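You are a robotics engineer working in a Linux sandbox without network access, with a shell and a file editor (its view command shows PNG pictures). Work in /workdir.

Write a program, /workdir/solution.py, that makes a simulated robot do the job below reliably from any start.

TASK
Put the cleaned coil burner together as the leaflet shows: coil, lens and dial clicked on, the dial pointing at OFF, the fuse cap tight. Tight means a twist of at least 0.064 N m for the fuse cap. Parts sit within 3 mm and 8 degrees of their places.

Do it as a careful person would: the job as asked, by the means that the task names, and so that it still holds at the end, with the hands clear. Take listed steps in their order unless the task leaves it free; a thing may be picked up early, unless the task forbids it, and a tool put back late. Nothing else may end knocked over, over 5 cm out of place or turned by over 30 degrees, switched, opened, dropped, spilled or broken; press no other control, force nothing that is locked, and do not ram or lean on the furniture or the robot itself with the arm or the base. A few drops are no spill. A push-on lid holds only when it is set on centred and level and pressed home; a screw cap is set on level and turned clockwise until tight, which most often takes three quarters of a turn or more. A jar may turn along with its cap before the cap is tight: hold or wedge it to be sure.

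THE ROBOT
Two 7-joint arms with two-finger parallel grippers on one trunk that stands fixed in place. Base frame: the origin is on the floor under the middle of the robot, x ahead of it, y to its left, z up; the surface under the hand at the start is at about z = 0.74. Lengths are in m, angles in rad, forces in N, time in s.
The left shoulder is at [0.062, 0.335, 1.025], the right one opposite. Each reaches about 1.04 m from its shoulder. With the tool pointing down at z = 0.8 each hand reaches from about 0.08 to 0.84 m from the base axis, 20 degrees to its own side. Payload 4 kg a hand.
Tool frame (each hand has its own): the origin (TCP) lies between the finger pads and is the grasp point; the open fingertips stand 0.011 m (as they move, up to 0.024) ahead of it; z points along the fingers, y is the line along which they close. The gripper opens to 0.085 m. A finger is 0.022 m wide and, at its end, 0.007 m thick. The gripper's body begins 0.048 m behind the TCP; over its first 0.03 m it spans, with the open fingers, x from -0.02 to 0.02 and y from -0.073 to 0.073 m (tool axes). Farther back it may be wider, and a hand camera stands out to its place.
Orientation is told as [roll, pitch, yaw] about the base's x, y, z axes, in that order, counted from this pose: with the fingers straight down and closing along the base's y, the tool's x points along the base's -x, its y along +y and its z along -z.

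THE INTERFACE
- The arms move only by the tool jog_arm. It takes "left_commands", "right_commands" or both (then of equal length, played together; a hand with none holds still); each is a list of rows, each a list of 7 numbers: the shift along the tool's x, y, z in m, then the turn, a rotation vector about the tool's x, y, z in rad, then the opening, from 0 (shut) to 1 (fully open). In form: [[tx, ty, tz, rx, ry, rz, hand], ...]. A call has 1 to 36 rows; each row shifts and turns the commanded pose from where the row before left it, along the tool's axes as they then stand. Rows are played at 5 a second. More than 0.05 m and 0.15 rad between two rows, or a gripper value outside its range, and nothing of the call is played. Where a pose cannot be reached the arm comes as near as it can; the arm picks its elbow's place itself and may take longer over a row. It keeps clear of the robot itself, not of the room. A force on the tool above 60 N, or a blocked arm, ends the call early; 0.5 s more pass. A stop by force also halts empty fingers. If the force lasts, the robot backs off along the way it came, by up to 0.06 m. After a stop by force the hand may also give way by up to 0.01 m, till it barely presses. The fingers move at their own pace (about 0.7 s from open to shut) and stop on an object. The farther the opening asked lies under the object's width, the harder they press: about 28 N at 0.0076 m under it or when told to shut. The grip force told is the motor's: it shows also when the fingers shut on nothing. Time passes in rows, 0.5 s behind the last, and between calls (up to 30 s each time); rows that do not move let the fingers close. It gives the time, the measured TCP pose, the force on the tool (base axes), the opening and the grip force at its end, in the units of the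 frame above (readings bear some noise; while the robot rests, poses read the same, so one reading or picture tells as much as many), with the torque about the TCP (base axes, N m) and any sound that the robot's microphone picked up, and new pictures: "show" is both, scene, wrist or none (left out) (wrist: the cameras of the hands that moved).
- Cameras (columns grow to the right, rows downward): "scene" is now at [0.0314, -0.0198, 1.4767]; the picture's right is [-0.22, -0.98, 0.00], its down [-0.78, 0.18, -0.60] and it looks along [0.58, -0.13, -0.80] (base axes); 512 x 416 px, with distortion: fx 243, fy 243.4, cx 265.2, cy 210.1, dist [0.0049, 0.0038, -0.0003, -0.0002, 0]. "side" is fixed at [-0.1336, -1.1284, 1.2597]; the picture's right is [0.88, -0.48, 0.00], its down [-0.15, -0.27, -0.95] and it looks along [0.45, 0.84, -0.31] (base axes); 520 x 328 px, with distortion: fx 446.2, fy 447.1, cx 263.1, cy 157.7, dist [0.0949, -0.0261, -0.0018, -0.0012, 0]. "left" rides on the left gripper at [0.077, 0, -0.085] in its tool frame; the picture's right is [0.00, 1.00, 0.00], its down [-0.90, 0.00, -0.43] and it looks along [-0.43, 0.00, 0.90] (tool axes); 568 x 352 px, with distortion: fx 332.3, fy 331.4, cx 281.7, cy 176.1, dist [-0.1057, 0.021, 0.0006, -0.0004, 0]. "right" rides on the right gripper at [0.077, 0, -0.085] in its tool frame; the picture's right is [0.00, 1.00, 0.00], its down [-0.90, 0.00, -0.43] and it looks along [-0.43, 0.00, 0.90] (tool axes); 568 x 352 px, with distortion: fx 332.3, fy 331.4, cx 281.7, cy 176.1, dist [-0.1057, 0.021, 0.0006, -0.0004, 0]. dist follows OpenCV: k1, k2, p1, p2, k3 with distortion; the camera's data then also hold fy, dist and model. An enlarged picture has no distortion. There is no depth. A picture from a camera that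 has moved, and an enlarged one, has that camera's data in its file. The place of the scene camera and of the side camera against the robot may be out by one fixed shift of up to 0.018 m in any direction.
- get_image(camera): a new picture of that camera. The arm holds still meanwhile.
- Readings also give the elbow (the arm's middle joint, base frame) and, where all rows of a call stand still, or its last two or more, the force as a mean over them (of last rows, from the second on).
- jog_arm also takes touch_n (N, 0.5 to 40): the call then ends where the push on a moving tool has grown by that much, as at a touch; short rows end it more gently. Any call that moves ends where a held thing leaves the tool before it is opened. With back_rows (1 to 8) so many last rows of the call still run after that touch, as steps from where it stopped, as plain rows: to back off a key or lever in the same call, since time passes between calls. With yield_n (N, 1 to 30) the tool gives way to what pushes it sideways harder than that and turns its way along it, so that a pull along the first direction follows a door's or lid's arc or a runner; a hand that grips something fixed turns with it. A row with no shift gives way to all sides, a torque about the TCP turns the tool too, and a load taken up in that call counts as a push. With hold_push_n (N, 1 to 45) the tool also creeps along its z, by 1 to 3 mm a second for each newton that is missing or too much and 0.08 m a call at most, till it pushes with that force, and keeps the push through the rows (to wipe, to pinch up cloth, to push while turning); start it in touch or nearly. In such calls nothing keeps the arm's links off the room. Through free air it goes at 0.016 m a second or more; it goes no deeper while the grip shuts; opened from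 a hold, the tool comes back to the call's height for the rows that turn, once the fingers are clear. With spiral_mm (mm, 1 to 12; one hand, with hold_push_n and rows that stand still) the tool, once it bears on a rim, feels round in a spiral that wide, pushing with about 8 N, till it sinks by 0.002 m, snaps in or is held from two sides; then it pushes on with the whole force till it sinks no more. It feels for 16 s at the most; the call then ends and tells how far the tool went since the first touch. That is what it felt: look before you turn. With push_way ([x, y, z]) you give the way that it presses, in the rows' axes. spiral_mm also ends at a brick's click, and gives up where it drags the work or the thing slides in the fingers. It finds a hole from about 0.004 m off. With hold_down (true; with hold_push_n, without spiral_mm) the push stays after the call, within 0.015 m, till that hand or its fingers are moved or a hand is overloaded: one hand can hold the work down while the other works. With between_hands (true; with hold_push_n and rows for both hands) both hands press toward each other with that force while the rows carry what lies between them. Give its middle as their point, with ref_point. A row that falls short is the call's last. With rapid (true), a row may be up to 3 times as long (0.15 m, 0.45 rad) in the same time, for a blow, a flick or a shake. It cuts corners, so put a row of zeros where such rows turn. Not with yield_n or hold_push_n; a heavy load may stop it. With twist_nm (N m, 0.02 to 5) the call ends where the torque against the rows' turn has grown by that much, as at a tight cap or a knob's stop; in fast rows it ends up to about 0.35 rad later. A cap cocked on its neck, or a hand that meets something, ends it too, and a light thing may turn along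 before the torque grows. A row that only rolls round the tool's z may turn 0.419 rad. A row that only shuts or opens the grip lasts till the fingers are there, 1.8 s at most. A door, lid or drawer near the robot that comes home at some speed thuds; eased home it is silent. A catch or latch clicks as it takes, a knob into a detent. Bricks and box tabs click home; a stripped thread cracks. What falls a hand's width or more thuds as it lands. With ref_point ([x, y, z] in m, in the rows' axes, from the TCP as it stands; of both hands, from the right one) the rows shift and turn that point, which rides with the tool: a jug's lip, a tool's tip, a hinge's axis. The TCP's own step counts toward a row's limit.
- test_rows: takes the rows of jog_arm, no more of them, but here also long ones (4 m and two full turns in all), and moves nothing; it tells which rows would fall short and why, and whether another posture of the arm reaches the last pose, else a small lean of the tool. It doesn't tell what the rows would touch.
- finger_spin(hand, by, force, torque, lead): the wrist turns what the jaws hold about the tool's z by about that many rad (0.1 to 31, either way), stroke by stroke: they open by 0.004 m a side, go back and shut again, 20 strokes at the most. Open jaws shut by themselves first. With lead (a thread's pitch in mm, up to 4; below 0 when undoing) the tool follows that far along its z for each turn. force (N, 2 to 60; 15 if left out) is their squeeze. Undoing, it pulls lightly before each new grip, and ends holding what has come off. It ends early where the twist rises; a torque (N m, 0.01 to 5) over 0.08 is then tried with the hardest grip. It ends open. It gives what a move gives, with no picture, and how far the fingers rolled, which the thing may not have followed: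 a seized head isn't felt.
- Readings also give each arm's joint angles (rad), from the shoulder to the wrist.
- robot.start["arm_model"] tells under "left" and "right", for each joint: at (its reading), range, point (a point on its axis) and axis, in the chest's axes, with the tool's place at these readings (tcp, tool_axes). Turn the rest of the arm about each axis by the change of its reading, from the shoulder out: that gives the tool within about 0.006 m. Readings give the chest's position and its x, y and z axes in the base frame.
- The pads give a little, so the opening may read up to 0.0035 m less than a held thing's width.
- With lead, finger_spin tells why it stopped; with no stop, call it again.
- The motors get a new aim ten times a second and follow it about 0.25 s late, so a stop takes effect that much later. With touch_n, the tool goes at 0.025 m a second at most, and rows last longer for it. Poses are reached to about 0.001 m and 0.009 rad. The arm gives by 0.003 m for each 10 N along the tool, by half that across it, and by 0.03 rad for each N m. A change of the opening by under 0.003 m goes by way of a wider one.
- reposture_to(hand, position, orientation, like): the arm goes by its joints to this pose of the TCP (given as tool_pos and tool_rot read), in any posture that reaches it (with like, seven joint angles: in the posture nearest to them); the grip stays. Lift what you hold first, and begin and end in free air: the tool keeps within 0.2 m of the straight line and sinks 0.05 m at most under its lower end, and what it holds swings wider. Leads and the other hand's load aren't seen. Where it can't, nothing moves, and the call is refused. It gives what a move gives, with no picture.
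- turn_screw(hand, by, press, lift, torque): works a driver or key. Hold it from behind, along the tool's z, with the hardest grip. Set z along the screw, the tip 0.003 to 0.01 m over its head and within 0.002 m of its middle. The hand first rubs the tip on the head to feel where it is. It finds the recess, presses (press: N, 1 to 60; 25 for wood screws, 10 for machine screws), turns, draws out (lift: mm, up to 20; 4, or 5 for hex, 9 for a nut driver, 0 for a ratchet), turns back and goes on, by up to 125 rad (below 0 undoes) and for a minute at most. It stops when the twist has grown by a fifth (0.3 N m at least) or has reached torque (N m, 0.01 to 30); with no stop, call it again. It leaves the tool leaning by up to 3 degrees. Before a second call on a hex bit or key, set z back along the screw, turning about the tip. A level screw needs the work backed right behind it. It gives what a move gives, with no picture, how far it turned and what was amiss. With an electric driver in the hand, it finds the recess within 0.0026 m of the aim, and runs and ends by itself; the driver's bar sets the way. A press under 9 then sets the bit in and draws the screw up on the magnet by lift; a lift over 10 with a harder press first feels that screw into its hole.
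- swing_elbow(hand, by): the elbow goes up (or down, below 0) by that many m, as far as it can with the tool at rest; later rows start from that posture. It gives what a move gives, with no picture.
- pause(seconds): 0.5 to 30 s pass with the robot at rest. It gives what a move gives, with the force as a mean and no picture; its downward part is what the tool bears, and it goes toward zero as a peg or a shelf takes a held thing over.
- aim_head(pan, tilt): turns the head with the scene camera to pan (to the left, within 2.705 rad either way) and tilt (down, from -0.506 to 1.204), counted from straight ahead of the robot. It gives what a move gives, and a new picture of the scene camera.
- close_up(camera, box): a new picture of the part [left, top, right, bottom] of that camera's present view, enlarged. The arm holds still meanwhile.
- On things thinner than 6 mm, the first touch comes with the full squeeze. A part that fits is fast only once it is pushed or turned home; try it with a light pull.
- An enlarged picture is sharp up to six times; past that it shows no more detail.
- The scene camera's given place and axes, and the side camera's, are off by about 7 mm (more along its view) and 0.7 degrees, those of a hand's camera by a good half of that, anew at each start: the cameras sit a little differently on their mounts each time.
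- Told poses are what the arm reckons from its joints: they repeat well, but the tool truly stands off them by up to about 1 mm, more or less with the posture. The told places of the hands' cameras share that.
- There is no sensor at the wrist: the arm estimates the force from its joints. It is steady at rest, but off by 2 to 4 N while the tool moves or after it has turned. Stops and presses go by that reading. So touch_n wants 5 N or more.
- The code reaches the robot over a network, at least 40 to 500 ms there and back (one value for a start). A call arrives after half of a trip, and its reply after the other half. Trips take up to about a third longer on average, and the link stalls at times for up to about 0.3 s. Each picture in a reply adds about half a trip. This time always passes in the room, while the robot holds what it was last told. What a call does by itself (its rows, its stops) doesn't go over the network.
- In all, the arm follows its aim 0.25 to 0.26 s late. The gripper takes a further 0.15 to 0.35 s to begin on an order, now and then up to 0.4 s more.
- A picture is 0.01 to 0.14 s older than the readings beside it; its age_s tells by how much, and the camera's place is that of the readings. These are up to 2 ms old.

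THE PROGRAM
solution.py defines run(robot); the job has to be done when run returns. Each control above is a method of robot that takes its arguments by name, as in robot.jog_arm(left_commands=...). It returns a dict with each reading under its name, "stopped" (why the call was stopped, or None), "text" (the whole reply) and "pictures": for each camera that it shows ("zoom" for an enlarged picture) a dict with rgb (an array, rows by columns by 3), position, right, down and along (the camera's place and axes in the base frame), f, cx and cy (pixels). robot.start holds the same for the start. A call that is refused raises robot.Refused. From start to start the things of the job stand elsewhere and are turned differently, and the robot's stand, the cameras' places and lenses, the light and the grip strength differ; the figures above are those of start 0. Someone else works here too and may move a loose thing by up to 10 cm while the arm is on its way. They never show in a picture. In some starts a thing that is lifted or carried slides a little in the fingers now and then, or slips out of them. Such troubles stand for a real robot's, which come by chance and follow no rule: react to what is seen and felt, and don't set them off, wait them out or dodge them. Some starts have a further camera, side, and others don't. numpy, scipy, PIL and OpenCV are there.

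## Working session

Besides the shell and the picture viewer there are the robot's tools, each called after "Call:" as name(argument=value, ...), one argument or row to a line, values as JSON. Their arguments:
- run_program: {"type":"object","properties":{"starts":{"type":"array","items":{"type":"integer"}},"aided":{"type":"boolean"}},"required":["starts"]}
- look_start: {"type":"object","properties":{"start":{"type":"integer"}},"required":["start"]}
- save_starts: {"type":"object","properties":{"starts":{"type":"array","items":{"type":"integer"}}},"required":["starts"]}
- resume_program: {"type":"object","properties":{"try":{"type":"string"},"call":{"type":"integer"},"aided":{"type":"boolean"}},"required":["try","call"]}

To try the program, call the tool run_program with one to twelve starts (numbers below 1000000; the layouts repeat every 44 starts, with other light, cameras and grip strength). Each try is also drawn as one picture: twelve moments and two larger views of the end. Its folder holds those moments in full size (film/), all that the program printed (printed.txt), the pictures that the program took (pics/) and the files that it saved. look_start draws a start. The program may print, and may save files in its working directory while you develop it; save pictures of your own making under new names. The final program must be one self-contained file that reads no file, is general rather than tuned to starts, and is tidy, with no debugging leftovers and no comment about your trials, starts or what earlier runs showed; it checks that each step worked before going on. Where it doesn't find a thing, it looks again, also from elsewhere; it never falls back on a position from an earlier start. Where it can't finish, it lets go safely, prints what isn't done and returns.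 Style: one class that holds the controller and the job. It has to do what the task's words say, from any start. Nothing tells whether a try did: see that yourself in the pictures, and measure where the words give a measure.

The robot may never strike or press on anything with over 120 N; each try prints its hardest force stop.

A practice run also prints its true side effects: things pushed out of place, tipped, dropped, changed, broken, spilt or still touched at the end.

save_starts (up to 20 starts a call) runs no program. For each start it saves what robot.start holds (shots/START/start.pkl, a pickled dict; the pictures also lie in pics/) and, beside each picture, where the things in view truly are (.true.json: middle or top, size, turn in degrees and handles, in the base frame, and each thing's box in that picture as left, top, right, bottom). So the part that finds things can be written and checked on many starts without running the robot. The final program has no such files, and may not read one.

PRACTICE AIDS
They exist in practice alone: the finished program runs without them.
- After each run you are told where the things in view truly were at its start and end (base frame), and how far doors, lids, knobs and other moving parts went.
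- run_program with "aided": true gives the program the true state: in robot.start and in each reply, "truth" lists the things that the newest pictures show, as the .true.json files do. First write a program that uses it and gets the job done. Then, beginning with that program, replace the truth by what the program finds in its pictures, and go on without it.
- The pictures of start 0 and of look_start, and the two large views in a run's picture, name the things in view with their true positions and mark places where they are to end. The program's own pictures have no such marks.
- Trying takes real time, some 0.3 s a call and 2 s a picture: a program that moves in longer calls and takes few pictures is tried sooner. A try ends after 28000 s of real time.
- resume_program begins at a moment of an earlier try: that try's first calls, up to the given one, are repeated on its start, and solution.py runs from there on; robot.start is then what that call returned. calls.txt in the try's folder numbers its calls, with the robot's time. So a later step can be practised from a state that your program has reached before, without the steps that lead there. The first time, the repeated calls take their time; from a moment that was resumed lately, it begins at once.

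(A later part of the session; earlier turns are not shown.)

View /workdir/runs/030_start35/film.png

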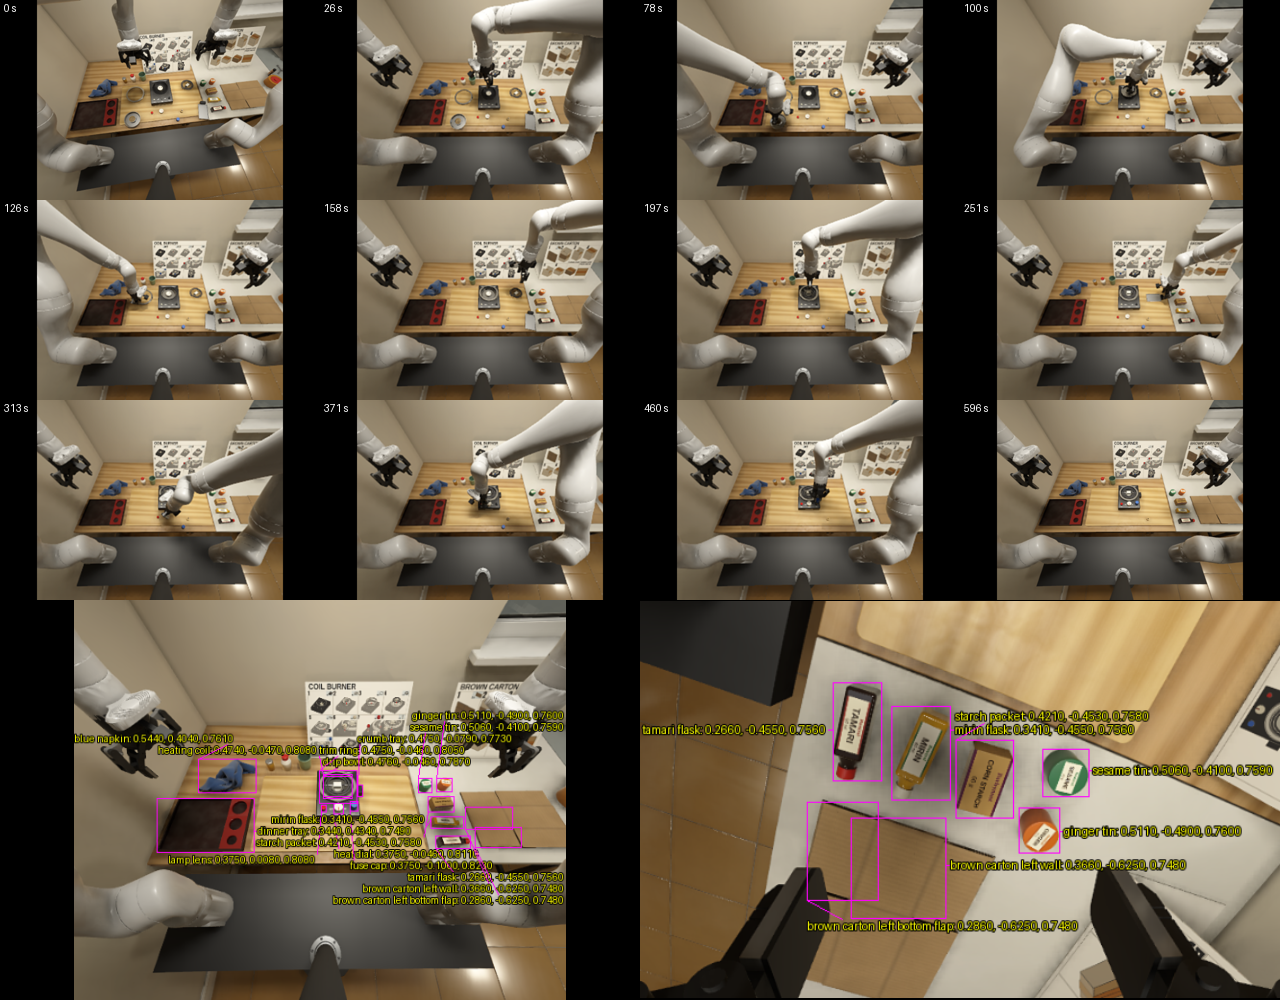

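```bash
cd /workdir && ls runs/030_start35/pics/*.png | tail -24 && tail -70 runs/030_start35/calls.txt | cut -c1-170 && python3 -c "
import glob, cv2, numpy as np
fs=sorted(glob.glob('runs/030_start35/pics/*.png'))[-20:]
ims=[]
for f in fs:
    im=cv2.imread(f); h,w=im.shape[:2]; s=min(300/w,240/h)
    im=cv2.resize(im,(int(w*s),int(h*s)),interpolation=cv2.INTER_AREA)
    c=np.zeros((240,300,3),np.uint8); c[:im.shape[0],:im.shape[1]]=im
    cv2.putText(c,f.split('/')[-1][:3],(4,18),0,0.6,(0,255,255),2); ims.append(c)
cv2.imwrite('/tmp/m35.png',np.vstack([np.hstack(ims[i:i+5]) for i in range(0,20,5)]))
"
```

```text
runs/030_start35/pics/261_zoom.png
runs/030_start35/pics/262_zoom.png
runs/030_start35/pics/263_zoom.png
runs/030_start35/pics/268_zoom.png
runs/030_start35/pics/273_zoom.png
runs/030_start35/pics/276_zoom.png
runs/030_start35/pics/277_zoom.png
runs/030_start35/pics/283_zoom.png
runs/030_start35/pics/284_zoom.png
runs/030_start35/pics/287_zoom.png
runs/030_start35/pics/288_zoom.png
runs/030_start35/pics/294_zoom.png
runs/030_start35/pics/300_zoom.png
runs/030_start35/pics/303_zoom.png
runs/030_start35/pics/304_zoom.png
runs/030_start35/pics/312_zoom.png
runs/030_start35/pics/323_zoom.png
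runs/030_start35/pics/324_zoom.png
runs/030_start35/pics/326_zoom.png
runs/030_start35/pics/327_zoom.png
runs/030_start35/pics/328_zoom.png
runs/030_start35/pics/329_zoom.png
runs/030_start35/pics/330_zoom.png
runs/030_start35/pics/331_zoom.png
226 395.3 s close_up
227 397.8 s close_up
228 399.4 s close_up
229 401.1 s close_up
230 402.9 s test_rows
231 405.7 s jog_arm
232 408.0 s jog_arm
233 408.9 s jog_arm
234 409.1 s close_up
235 411.6 s jog_arm
236 413.1 s jog_arm
237 416.3 s jog_arm
238 416.5 s close_up
239 419.0 s jog_arm
240 420.5 s jog_arm
241 420.8 s close_up
242 421.2 s close_up
243 426.3 s jog_arm
244 427.6 s jog_arm
245 429.2 s jog_arm
246 430.5 s jog_arm
247 432.6 s jog_arm
248 432.9 s close_up
249 433.3 s close_up
250 436.2 s jog_arm
251 436.4 s close_up
252 437.4 s close_up
253 439.4 s test_rows
254 445.1 s jog_arm
255 448.0 s jog_arm
256 449.4 s jog_arm
257 450.3 s jog_arm
258 450.5 s close_up
259 452.0 s jog_arm
260 454.4 s jog_arm
261 455.9 s jog_arm
262 459.6 s jog_arm
263 459.9 s close_up
264 461.9 s jog_arm
265 463.4 s jog_arm
266 463.6 s close_up
267 464.0 s close_up
268 465.9 s jog_arm
269 467.2 s jog_arm
270 471.2 s jog_arm
271 472.9 s jog_arm
272 474.2 s jog_arm
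273 475.5 s jog_arm
274 480.1 s jog_arm
275 480.3 s close_up
276 482.8 s jog_arm
277 507.1 s finger_spin
278 540.3 s finger_spin
279 577.5 s finger_spin
280 578.5 s jog_arm
281 579.8 s jog_arm
282 585.8 s jog_arm
283 586.0 s close_up
284 586.4 s close_up
285 588.2 s jog_arm
286 588.5 s close_up
287 588.9 s close_up
288 589.2 s close_up
289 589.7 s close_up
290 590.4 s close_up
291 590.8 s close_up
292 592.0 s jog_arm
293 592.2 s test_rows
294 594.9 s jog_arm
295 596.0 s reposture_to
```

View /tmp/m35.png

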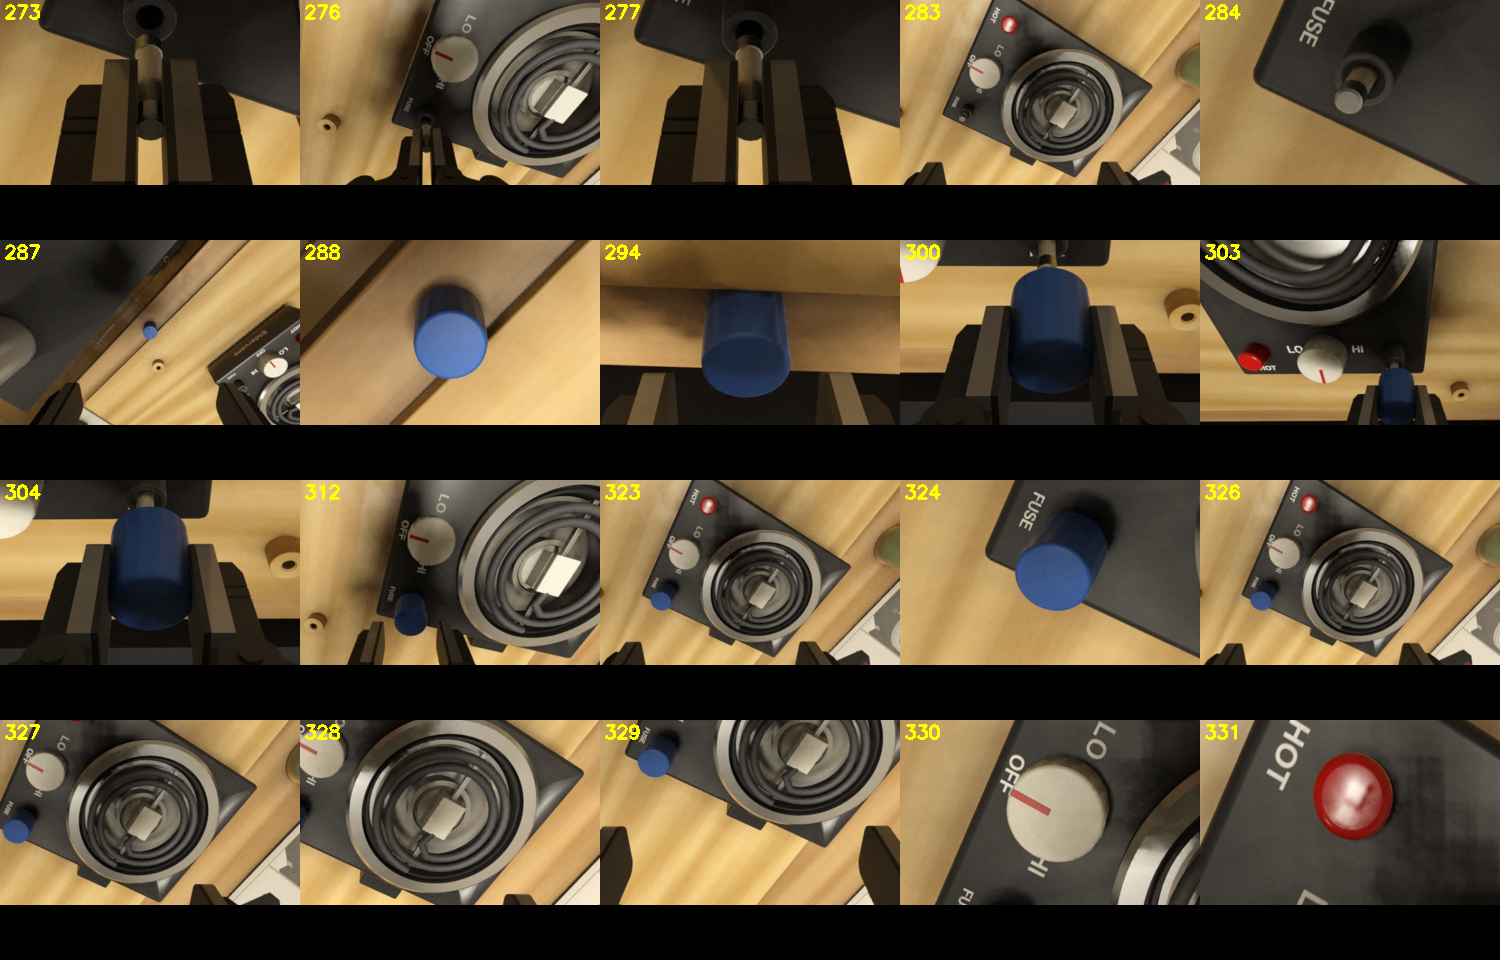

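Call:
run_program(
  starts=[41,42,43],
)

```text
start 41: the program ran to its end; ended at 514 s after 284 calls; force stops 0; side effects: none; picture: runs/031_start41/film.png
truly, at the start (base frame, m): drip bowl middle [0.394, 0.232, 0.759], turned 90.0 degrees; trim ring middle [0.571, 0.254, 0.755], turned -90.0 degrees; fuse middle [0.381, -0.081, 0.766], turned -90.0 degrees; crumb tray middle [0.35, -0.175, 0.762], turned -91.0 degrees; heating coil middle [0.619, -0.119, 0.76], turned 64.0 degrees; heat dial middle [0.411, 0.047, 0.76], turned -31.0 degrees; lamp lens middle [0.476, 0.195, 0.757], turned -83.0 degrees; fuse cap middle [0.309, 0.008, 0.753], turned 141.0 degrees; coil burner middle [0.552, 0.054, 0.784], turned -90.0 degrees; bamboo board middle [0.501, 0.054, 0.752], turned -90.0 degrees; white cruet middle [0.716, 0.269, 0.778], turned -50.0 degrees; yellow shaker middle [0.711, 0.339, 0.766], turned -90.0 degrees; mirin flask middle [0.441, -0.355, 0.756], turned -94.0 degrees; green teacup middle [0.724, 0.189, 0.773], turned -90.0 degrees; tamari flask middle [0.366, -0.355, 0.756], turned -87.0 degrees; starch packet middle [0.521, -0.353, 0.758], turned -85.0 degrees
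truly, at the end (base frame, m): drip bowl middle [0.577, 0.053, 0.787], turned 68.0 degrees; trim ring middle [0.575, 0.054, 0.805], turned -112.0 degrees; crumb tray middle [0.575, 0.02, 0.773], turned -90.0 degrees; heating coil middle [0.574, 0.053, 0.808], turned -89.0 degrees; heat dial middle [0.475, 0.054, 0.811], turned -90.0 degrees; lamp lens middle [0.475, 0.108, 0.808], turned -82.0 degrees; fuse cap middle [0.475, 0.0, 0.823], turned 118.0 degrees; tamari flask middle [0.366, -0.355, 0.756], turned -87.0 degrees; mirin flask middle [0.441, -0.355, 0.756], turned -94.0 degrees; starch packet middle [0.521, -0.353, 0.758], turned -85.0 degrees; brown carton left bottom flap middle [0.386, -0.525, 0.748], turned to 0.0 degrees (shut 90.0, open 0.0); dinner tray middle [0.444, 0.534, 0.749], turned -90.0 degrees; brown carton left wall middle [0.466, -0.525, 0.748], turned to 2.0 degrees (shut 90.0, open 0.0); brown carton front bottom flap middle [0.382, -0.555, 0.742], turned to 0.0 degrees (shut 90.0, open 0.0); brown carton middle [0.466, -0.555, 0.742], turned -90.0 degrees; ginger tin middle [0.611, -0.39, 0.76], turned -102.0 degrees
truly, parts that move: brown carton left bottom flap turns from 90 (shut) to 0 (open) degrees: 0 at the start, 0 to 0 on the way, 0 at the end; brown carton left wall turns from 90 (shut) to 0 (open) degrees: 2 at the start, 2 to 2 on the way, 2 at the end; brown carton front bottom flap turns from 90 (shut) to 0 (open) degrees: 0 at the start, 0 to 0 on the way, 0 at the end
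The burner is assembled.

start 42: the program ran to its end; ended at 541 s after 263 calls; force stops 0; side effects: none; picture: runs/031_start42/film.png
truly, at the start (base frame, m): drip bowl middle [0.377, 0.055, 0.759], turned -87.0 degrees; trim ring middle [0.571, 0.104, 0.755], turned -90.0 degrees; fuse middle [0.381, -0.231, 0.766], turned -90.0 degrees; crumb tray middle [0.438, -0.348, 0.762], turned -34.0 degrees; heating coil middle [0.594, -0.261, 0.76], turned 69.0 degrees; heat dial middle [0.329, -0.085, 0.757], turned 105.0 degrees; lamp lens middle [0.396, -0.069, 0.757], turned -141.0 degrees; fuse cap middle [0.381, -0.171, 0.763], turned -90.0 degrees; mirin flask middle [0.441, -0.505, 0.756], turned -94.0 degrees; starch packet middle [0.521, -0.503, 0.758], turned -85.0 degrees; tamari flask middle [0.366, -0.505, 0.756], turned -87.0 degrees; sesame tin middle [0.606, -0.46, 0.759], turned -82.0 degrees; ginger tin middle [0.611, -0.54, 0.76], turned -102.0 degrees; coil burner middle [0.552, -0.096, 0.784], turned -90.0 degrees; bamboo board middle [0.501, -0.096, 0.752], turned -90.0 degrees; brown carton left wall middle [0.466, -0.675, 0.748], turned to 2.0 degrees (shut 90.0, open 0.0)
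truly, at the end (base frame, m): drip bowl middle [0.576, -0.096, 0.787], turned -87.0 degrees; trim ring middle [0.575, -0.095, 0.805], turned -113.0 degrees; crumb tray middle [0.576, -0.129, 0.773], turned -90.0 degrees; heating coil middle [0.574, -0.097, 0.808], turned -90.0 degrees; heat dial middle [0.475, -0.096, 0.811], turned -90.0 degrees; lamp lens middle [0.475, -0.042, 0.808], turned -141.0 degrees; fuse cap middle [0.475, -0.15, 0.823], turned -85.0 degrees; tamari flask middle [0.366, -0.505, 0.756], turned -87.0 degrees; dinner tray middle [0.444, 0.384, 0.749], turned -90.0 degrees; mirin flask middle [0.441, -0.505, 0.756], turned -94.0 degrees; starch packet middle [0.521, -0.503, 0.758], turned -85.0 degrees; sesame tin middle [0.606, -0.46, 0.759], turned -82.0 degrees; blue napkin middle [0.644, 0.354, 0.761], its own corners [[0.591, 0.468, 0.741], [0.635, 0.364, 0.741], [0.685, 0.258, 0.741], [0.689, 0.41, 0.742]], 21% lying open; ginger tin middle [0.611, -0.54, 0.76], turned -102.0 degrees; brown carton left bottom flap middle [0.386, -0.675, 0.748], turned to 0.0 degrees (shut 90.0, open 0.0)
truly, parts that move: brown carton left wall turns from 90 (shut) to 0 (open) degrees: 2 at the start, 2 to 2 on the way, 2 at the end; brown carton left top flap turns from 90 (shut) to 0 (open) degrees: 0 at the start, 0 to 0 on the way, 0 at the end; brown carton left bottom flap turns from 90 (shut) to 0 (open) degrees: 0 at the start, 0 to 0 on the way, 0 at the end
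The burner is assembled.

start 43: the program ran to its end; ended at 574 s after 273 calls; force stops 0; side effects: none; picture: runs/031_start43/film.png
truly, at the start (base frame, m): drip bowl middle [0.357, 0.186, 0.759], turned -117.0 degrees; trim ring middle [0.557, 0.149, 0.755], turned -7.0 degrees; fuse middle [0.381, -0.181, 0.766], turned -90.0 degrees; crumb tray middle [0.38, -0.292, 0.762], turned 173.0 degrees; heating coil middle [0.574, -0.232, 0.76], turned -6.0 degrees; heat dial middle [0.383, -0.073, 0.76], turned 33.0 degrees; lamp lens middle [0.344, -0.024, 0.757], turned -42.0 degrees; fuse cap middle [0.422, -0.164, 0.763], turned 53.0 degrees; mirin flask middle [0.441, -0.455, 0.756], turned -94.0 degrees; starch packet middle [0.521, -0.453, 0.758], turned -85.0 degrees; sesame tin middle [0.606, -0.41, 0.759], turned -82.0 degrees; tamari flask middle [0.366, -0.455, 0.756], turned -87.0 degrees; coil burner middle [0.552, -0.046, 0.784], turned -90.0 degrees; bamboo board middle [0.501, -0.046, 0.752], turned -90.0 degrees; ginger tin middle [0.611, -0.49, 0.76], turned -102.0 degrees; white cruet middle [0.716, 0.169, 0.778], turned -50.0 degrees
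truly, at the end (base frame, m): drip bowl middle [0.576, -0.046, 0.787], turned -117.0 degrees; trim ring middle [0.575, -0.046, 0.805], turned -30.0 degrees; fuse middle [0.474, -0.1, 0.816], turned -91.0 degrees; crumb tray middle [0.577, -0.079, 0.773], turned -90.0 degrees; heating coil middle [0.574, -0.047, 0.808], turned -90.0 degrees; heat dial middle [0.475, -0.046, 0.811], turned -90.0 degrees; lamp lens middle [0.475, 0.008, 0.808], turned -40.0 degrees; fuse cap middle [0.475, -0.1, 0.823], turned 63.0 degrees; tamari flask middle [0.366, -0.455, 0.756], turned -87.0 degrees; mirin flask middle [0.441, -0.455, 0.756], turned -94.0 degrees; dinner tray middle [0.444, 0.434, 0.749], turned -90.0 degrees; starch packet middle [0.521, -0.453, 0.758], turned -85.0 degrees; sesame tin middle [0.606, -0.41, 0.759], turned -82.0 degrees; brown carton left bottom flap middle [0.386, -0.625, 0.748], turned to 0.0 degrees (shut 90.0, open 0.0); ginger tin middle [0.611, -0.49, 0.76], turned -102.0 degrees; brown carton left wall middle [0.466, -0.625, 0.748], turned to 2.0 degrees (shut 90.0, open 0.0)
truly, parts that move: brown carton left bottom flap turns from 90 (shut) to 0 (open) degrees: 0 at the start, 0 to 0 on the way, 0 at the end; brown carton left wall turns from 90 (shut) to 0 (open) degrees: 2 at the start, 2 to 2 on the way, 2 at the end
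The heat dial: it no longer lies where it was seen.
The burner is assembled.
```

```bash
cd /workdir && for d in runs/030_start* runs/031_start*; do echo "$d: $(cat $d/printed.txt | tr '\n' '|') $(cmp $d/solution.py solution.py && echo same)"; done; python3 -c "
import glob, cv2, numpy as np
rows=[]
for s in (41,42,43):
    fs=sorted(glob.glob(f'runs/031_start{s}/pics/*.png'))[-21:]
    ims=[]
    for f in fs:
        im=cv2.imread(f); h,w=im.shape[:2]; k=min(240/w,150/h)
        im=cv2.resize(im,(int(w*k),int(h*k)),interpolation=cv2.INTER_AREA)
        c=np.zeros((152,242,3),np.uint8); c[:im.shape[0],:im.shape[1]]=im
        cv2.putText(c,f'{s}:'+f.split('/')[-1][:3],(4,16),0,0.5,(0,255,255),2); ims.append(c)
    rows+= [np.hstack(ims[i:i+7]) for i in range(0,21,7)]
cv2.imwrite('/tmp/m41.png',np.vstack(rows))
"; grep -n "finger_spin" -B25 -A30 solution.py | sed -n 1,140p
```

```text
runs/030_start31: The burner is assembled.| same
runs/030_start32: The burner is assembled.| same
runs/030_start33: The burner is assembled.| same
runs/030_start34: The heating coil: it no longer lies where it was seen.|The burner is assembled.| same
runs/030_start35: The burner is assembled.| same
runs/030_start36: The burner is assembled.| same
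runs/030_start37: The burner is assembled.| same
runs/030_start38: The drip bowl: it no longer lies where it was seen.|The burner is assembled.| same
runs/030_start39: The heating coil: stopped in row 7 (right hand): the held thing left the tool; the commanded pose is now the measured one.|The fuse cap: it no longer lies where it was seen.|The burner is assembled.| same
runs/030_start40: The heating coil: it no longer lies where it was seen.|The burner is assembled.| same
runs/031_start41: The burner is assembled.| same
runs/031_start42: The burner is assembled.| same
runs/031_start43: The heat dial: it no longer lies where it was seen.|The burner is assembled.| same
1552-        before = self.burner_from_head()
1553-        if all(apart(BURNER, before, pose) > 8 * MM for pose in expected):
1554-            raise RuntimeError("the burner is not where it was")
1555-        aside = carry(inverse(self.burner @ TRAY.seat) @ self.load, TRAY.middle)[0]
1556-        self.advance(self.burner[:3, :3] @ [np.clip(-aside, -MM, MM), travel, 0], step=5 * MM)
1557-        slid = self.burner_from_head()[:3, 3] - before[:3, 3]
1558-        if dot(slid, self.burner[:3, 1]) < 3.5 * MM:
1559-            return True
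1560-        self.places[BURNER.name] = shift(slid) @ self.burner
1561-        return False
1562-
1563-    def screw_down(self):
1564-        """Turns the cap that stands on the holder until it takes the full torque."""
1565-        for turns in range(5):
1566-            grip = shift(Z * max(0, 4.5 * MM - turns * CAP_PITCH) + Z * 2 * MM) @ top_grip(CAP, 0)
1567-            point = (self.burner @ CAP.seat @ grip)[:3, 3]
1568-            if not turns:
1569-                self.jaw[self.hand] = CAP.width + JAW_GAP
1570-                tool = hand_pose(point, arm_bearing(self.hand, hand_pose(point, 0)) + np.pi + 1.2)
1571-                self.move(self.raised(self.tool), self.raised(tool), shift(Z * 0.025) @ tool)
1572-                self.sight_burner()
1573-                self.align(shift(Z * 0.025) @ tool, MM)
1574-                if self.advance(Z * (point[2] - self.tool[2, 3]), step=4 * MM) > 4 * MM:
1575-                    raise RuntimeError("the fingers met something on their way down")
1576-            self.align(hand_pose((self.burner @ CAP.seat @ grip)[:3, 3], hand_yaw(self.tool)))
1577:            reply = self.act("finger_spin", hand=self.hand, by=7.0, force=15, torque=CAP_TORQUE, lead=CAP_PITCH / MM)
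1578-            self.jaw[self.hand] = self.opening
1579-            if reply["stopped"]:
1580-                break
1581-        self.release()
1582-        if "torque asked for" not in (reply["stopped"] or ""):
1583-            raise RuntimeError("it did not come tight")
1584-
1585-    def seen_on_seat(self, part):
1586-        """The part's pose if a picture shows it on its seat or on its way there, else None."""
1587-        guesses = [self.burner @ part.seat @ shift(step) for step in part.way]
1588-        view = self.picture_of(part, guesses[len(guesses) * 2 // 3], 0.025 if part is TRAY else 0.012)
1589-        fits = [fit(part.fitted, guess, [view], SEATED, 2.5 * MM) for guess in guesses]
1590-        best = max(share for _, share in fits)
1591-        pose = with_true_spin(part, next(pose for pose, share in fits if share >= 0.9 * best), view)
1592-        return pose if best > (0.45 if part is COIL else 0.6) and self.on_seat(part, pose) else None
1593-
1594-    def is_home(self, part, pose):
1595-        if pose is None or not self.on_seat(part, pose):
1596-            return False
1597-        off = carry(inverse(self.burner @ part.seat) @ pose, part.middle) - part.middle
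1598-        return np.linalg.norm(off[:2] if part is TRAY else off) < 2.5 * MM
1599-
1600-    def check_seats(self, parts):
1601-        """Looks at the parts' seats, if need be from two sides; returns the pose of each part or None."""
1602-        self.jaw[self.hand] = FULL_OPENING
1603-        poses = [None] * len(parts)
1604-        for side in (0, 2.2):
1605-            if not all(map(self.is_home, parts, poses)):
1606-                self.look_at(carry(self.burner, [-0.025, -0.015, 0.05]), 0.26, side)
1607-                self.sight_burner()
```

View /tmp/m41.png

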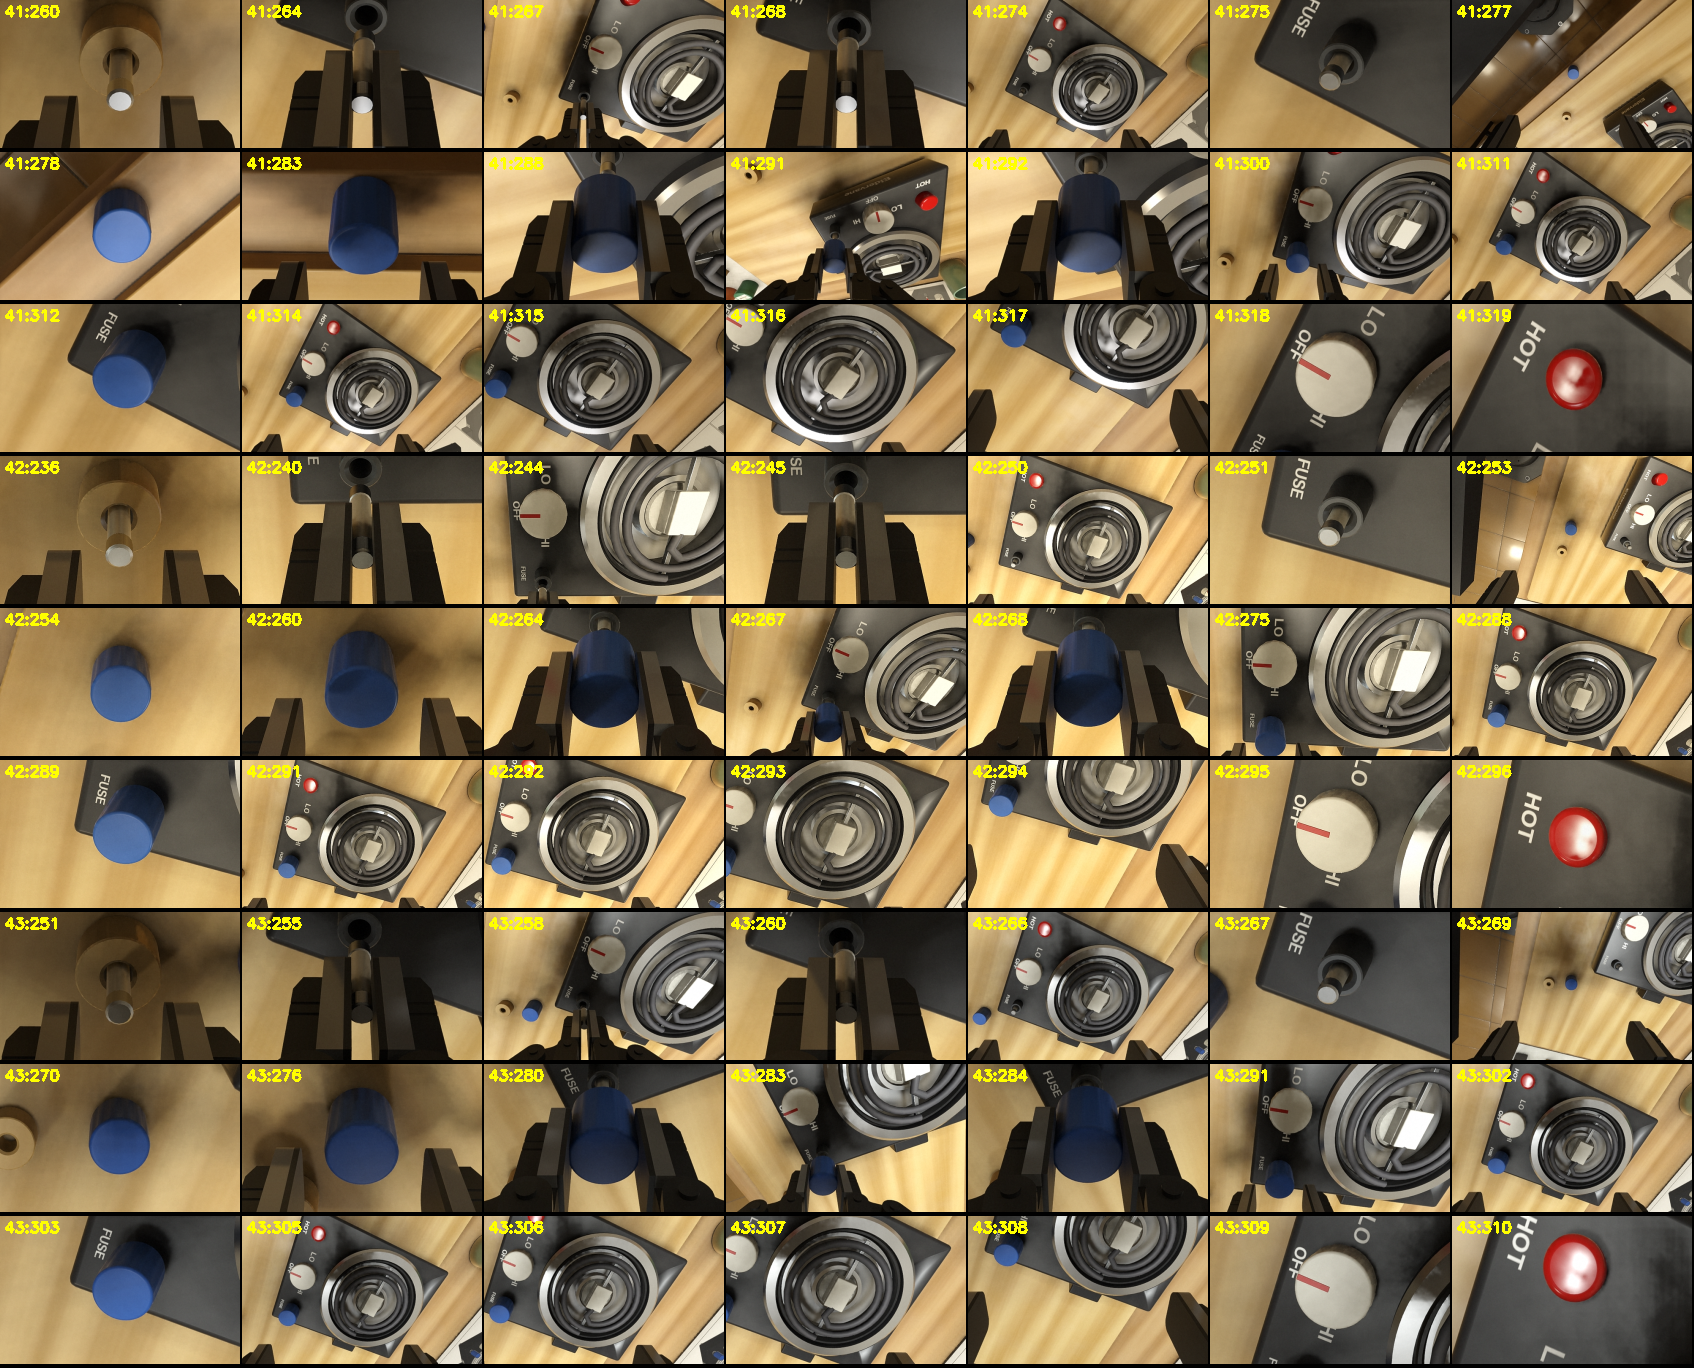

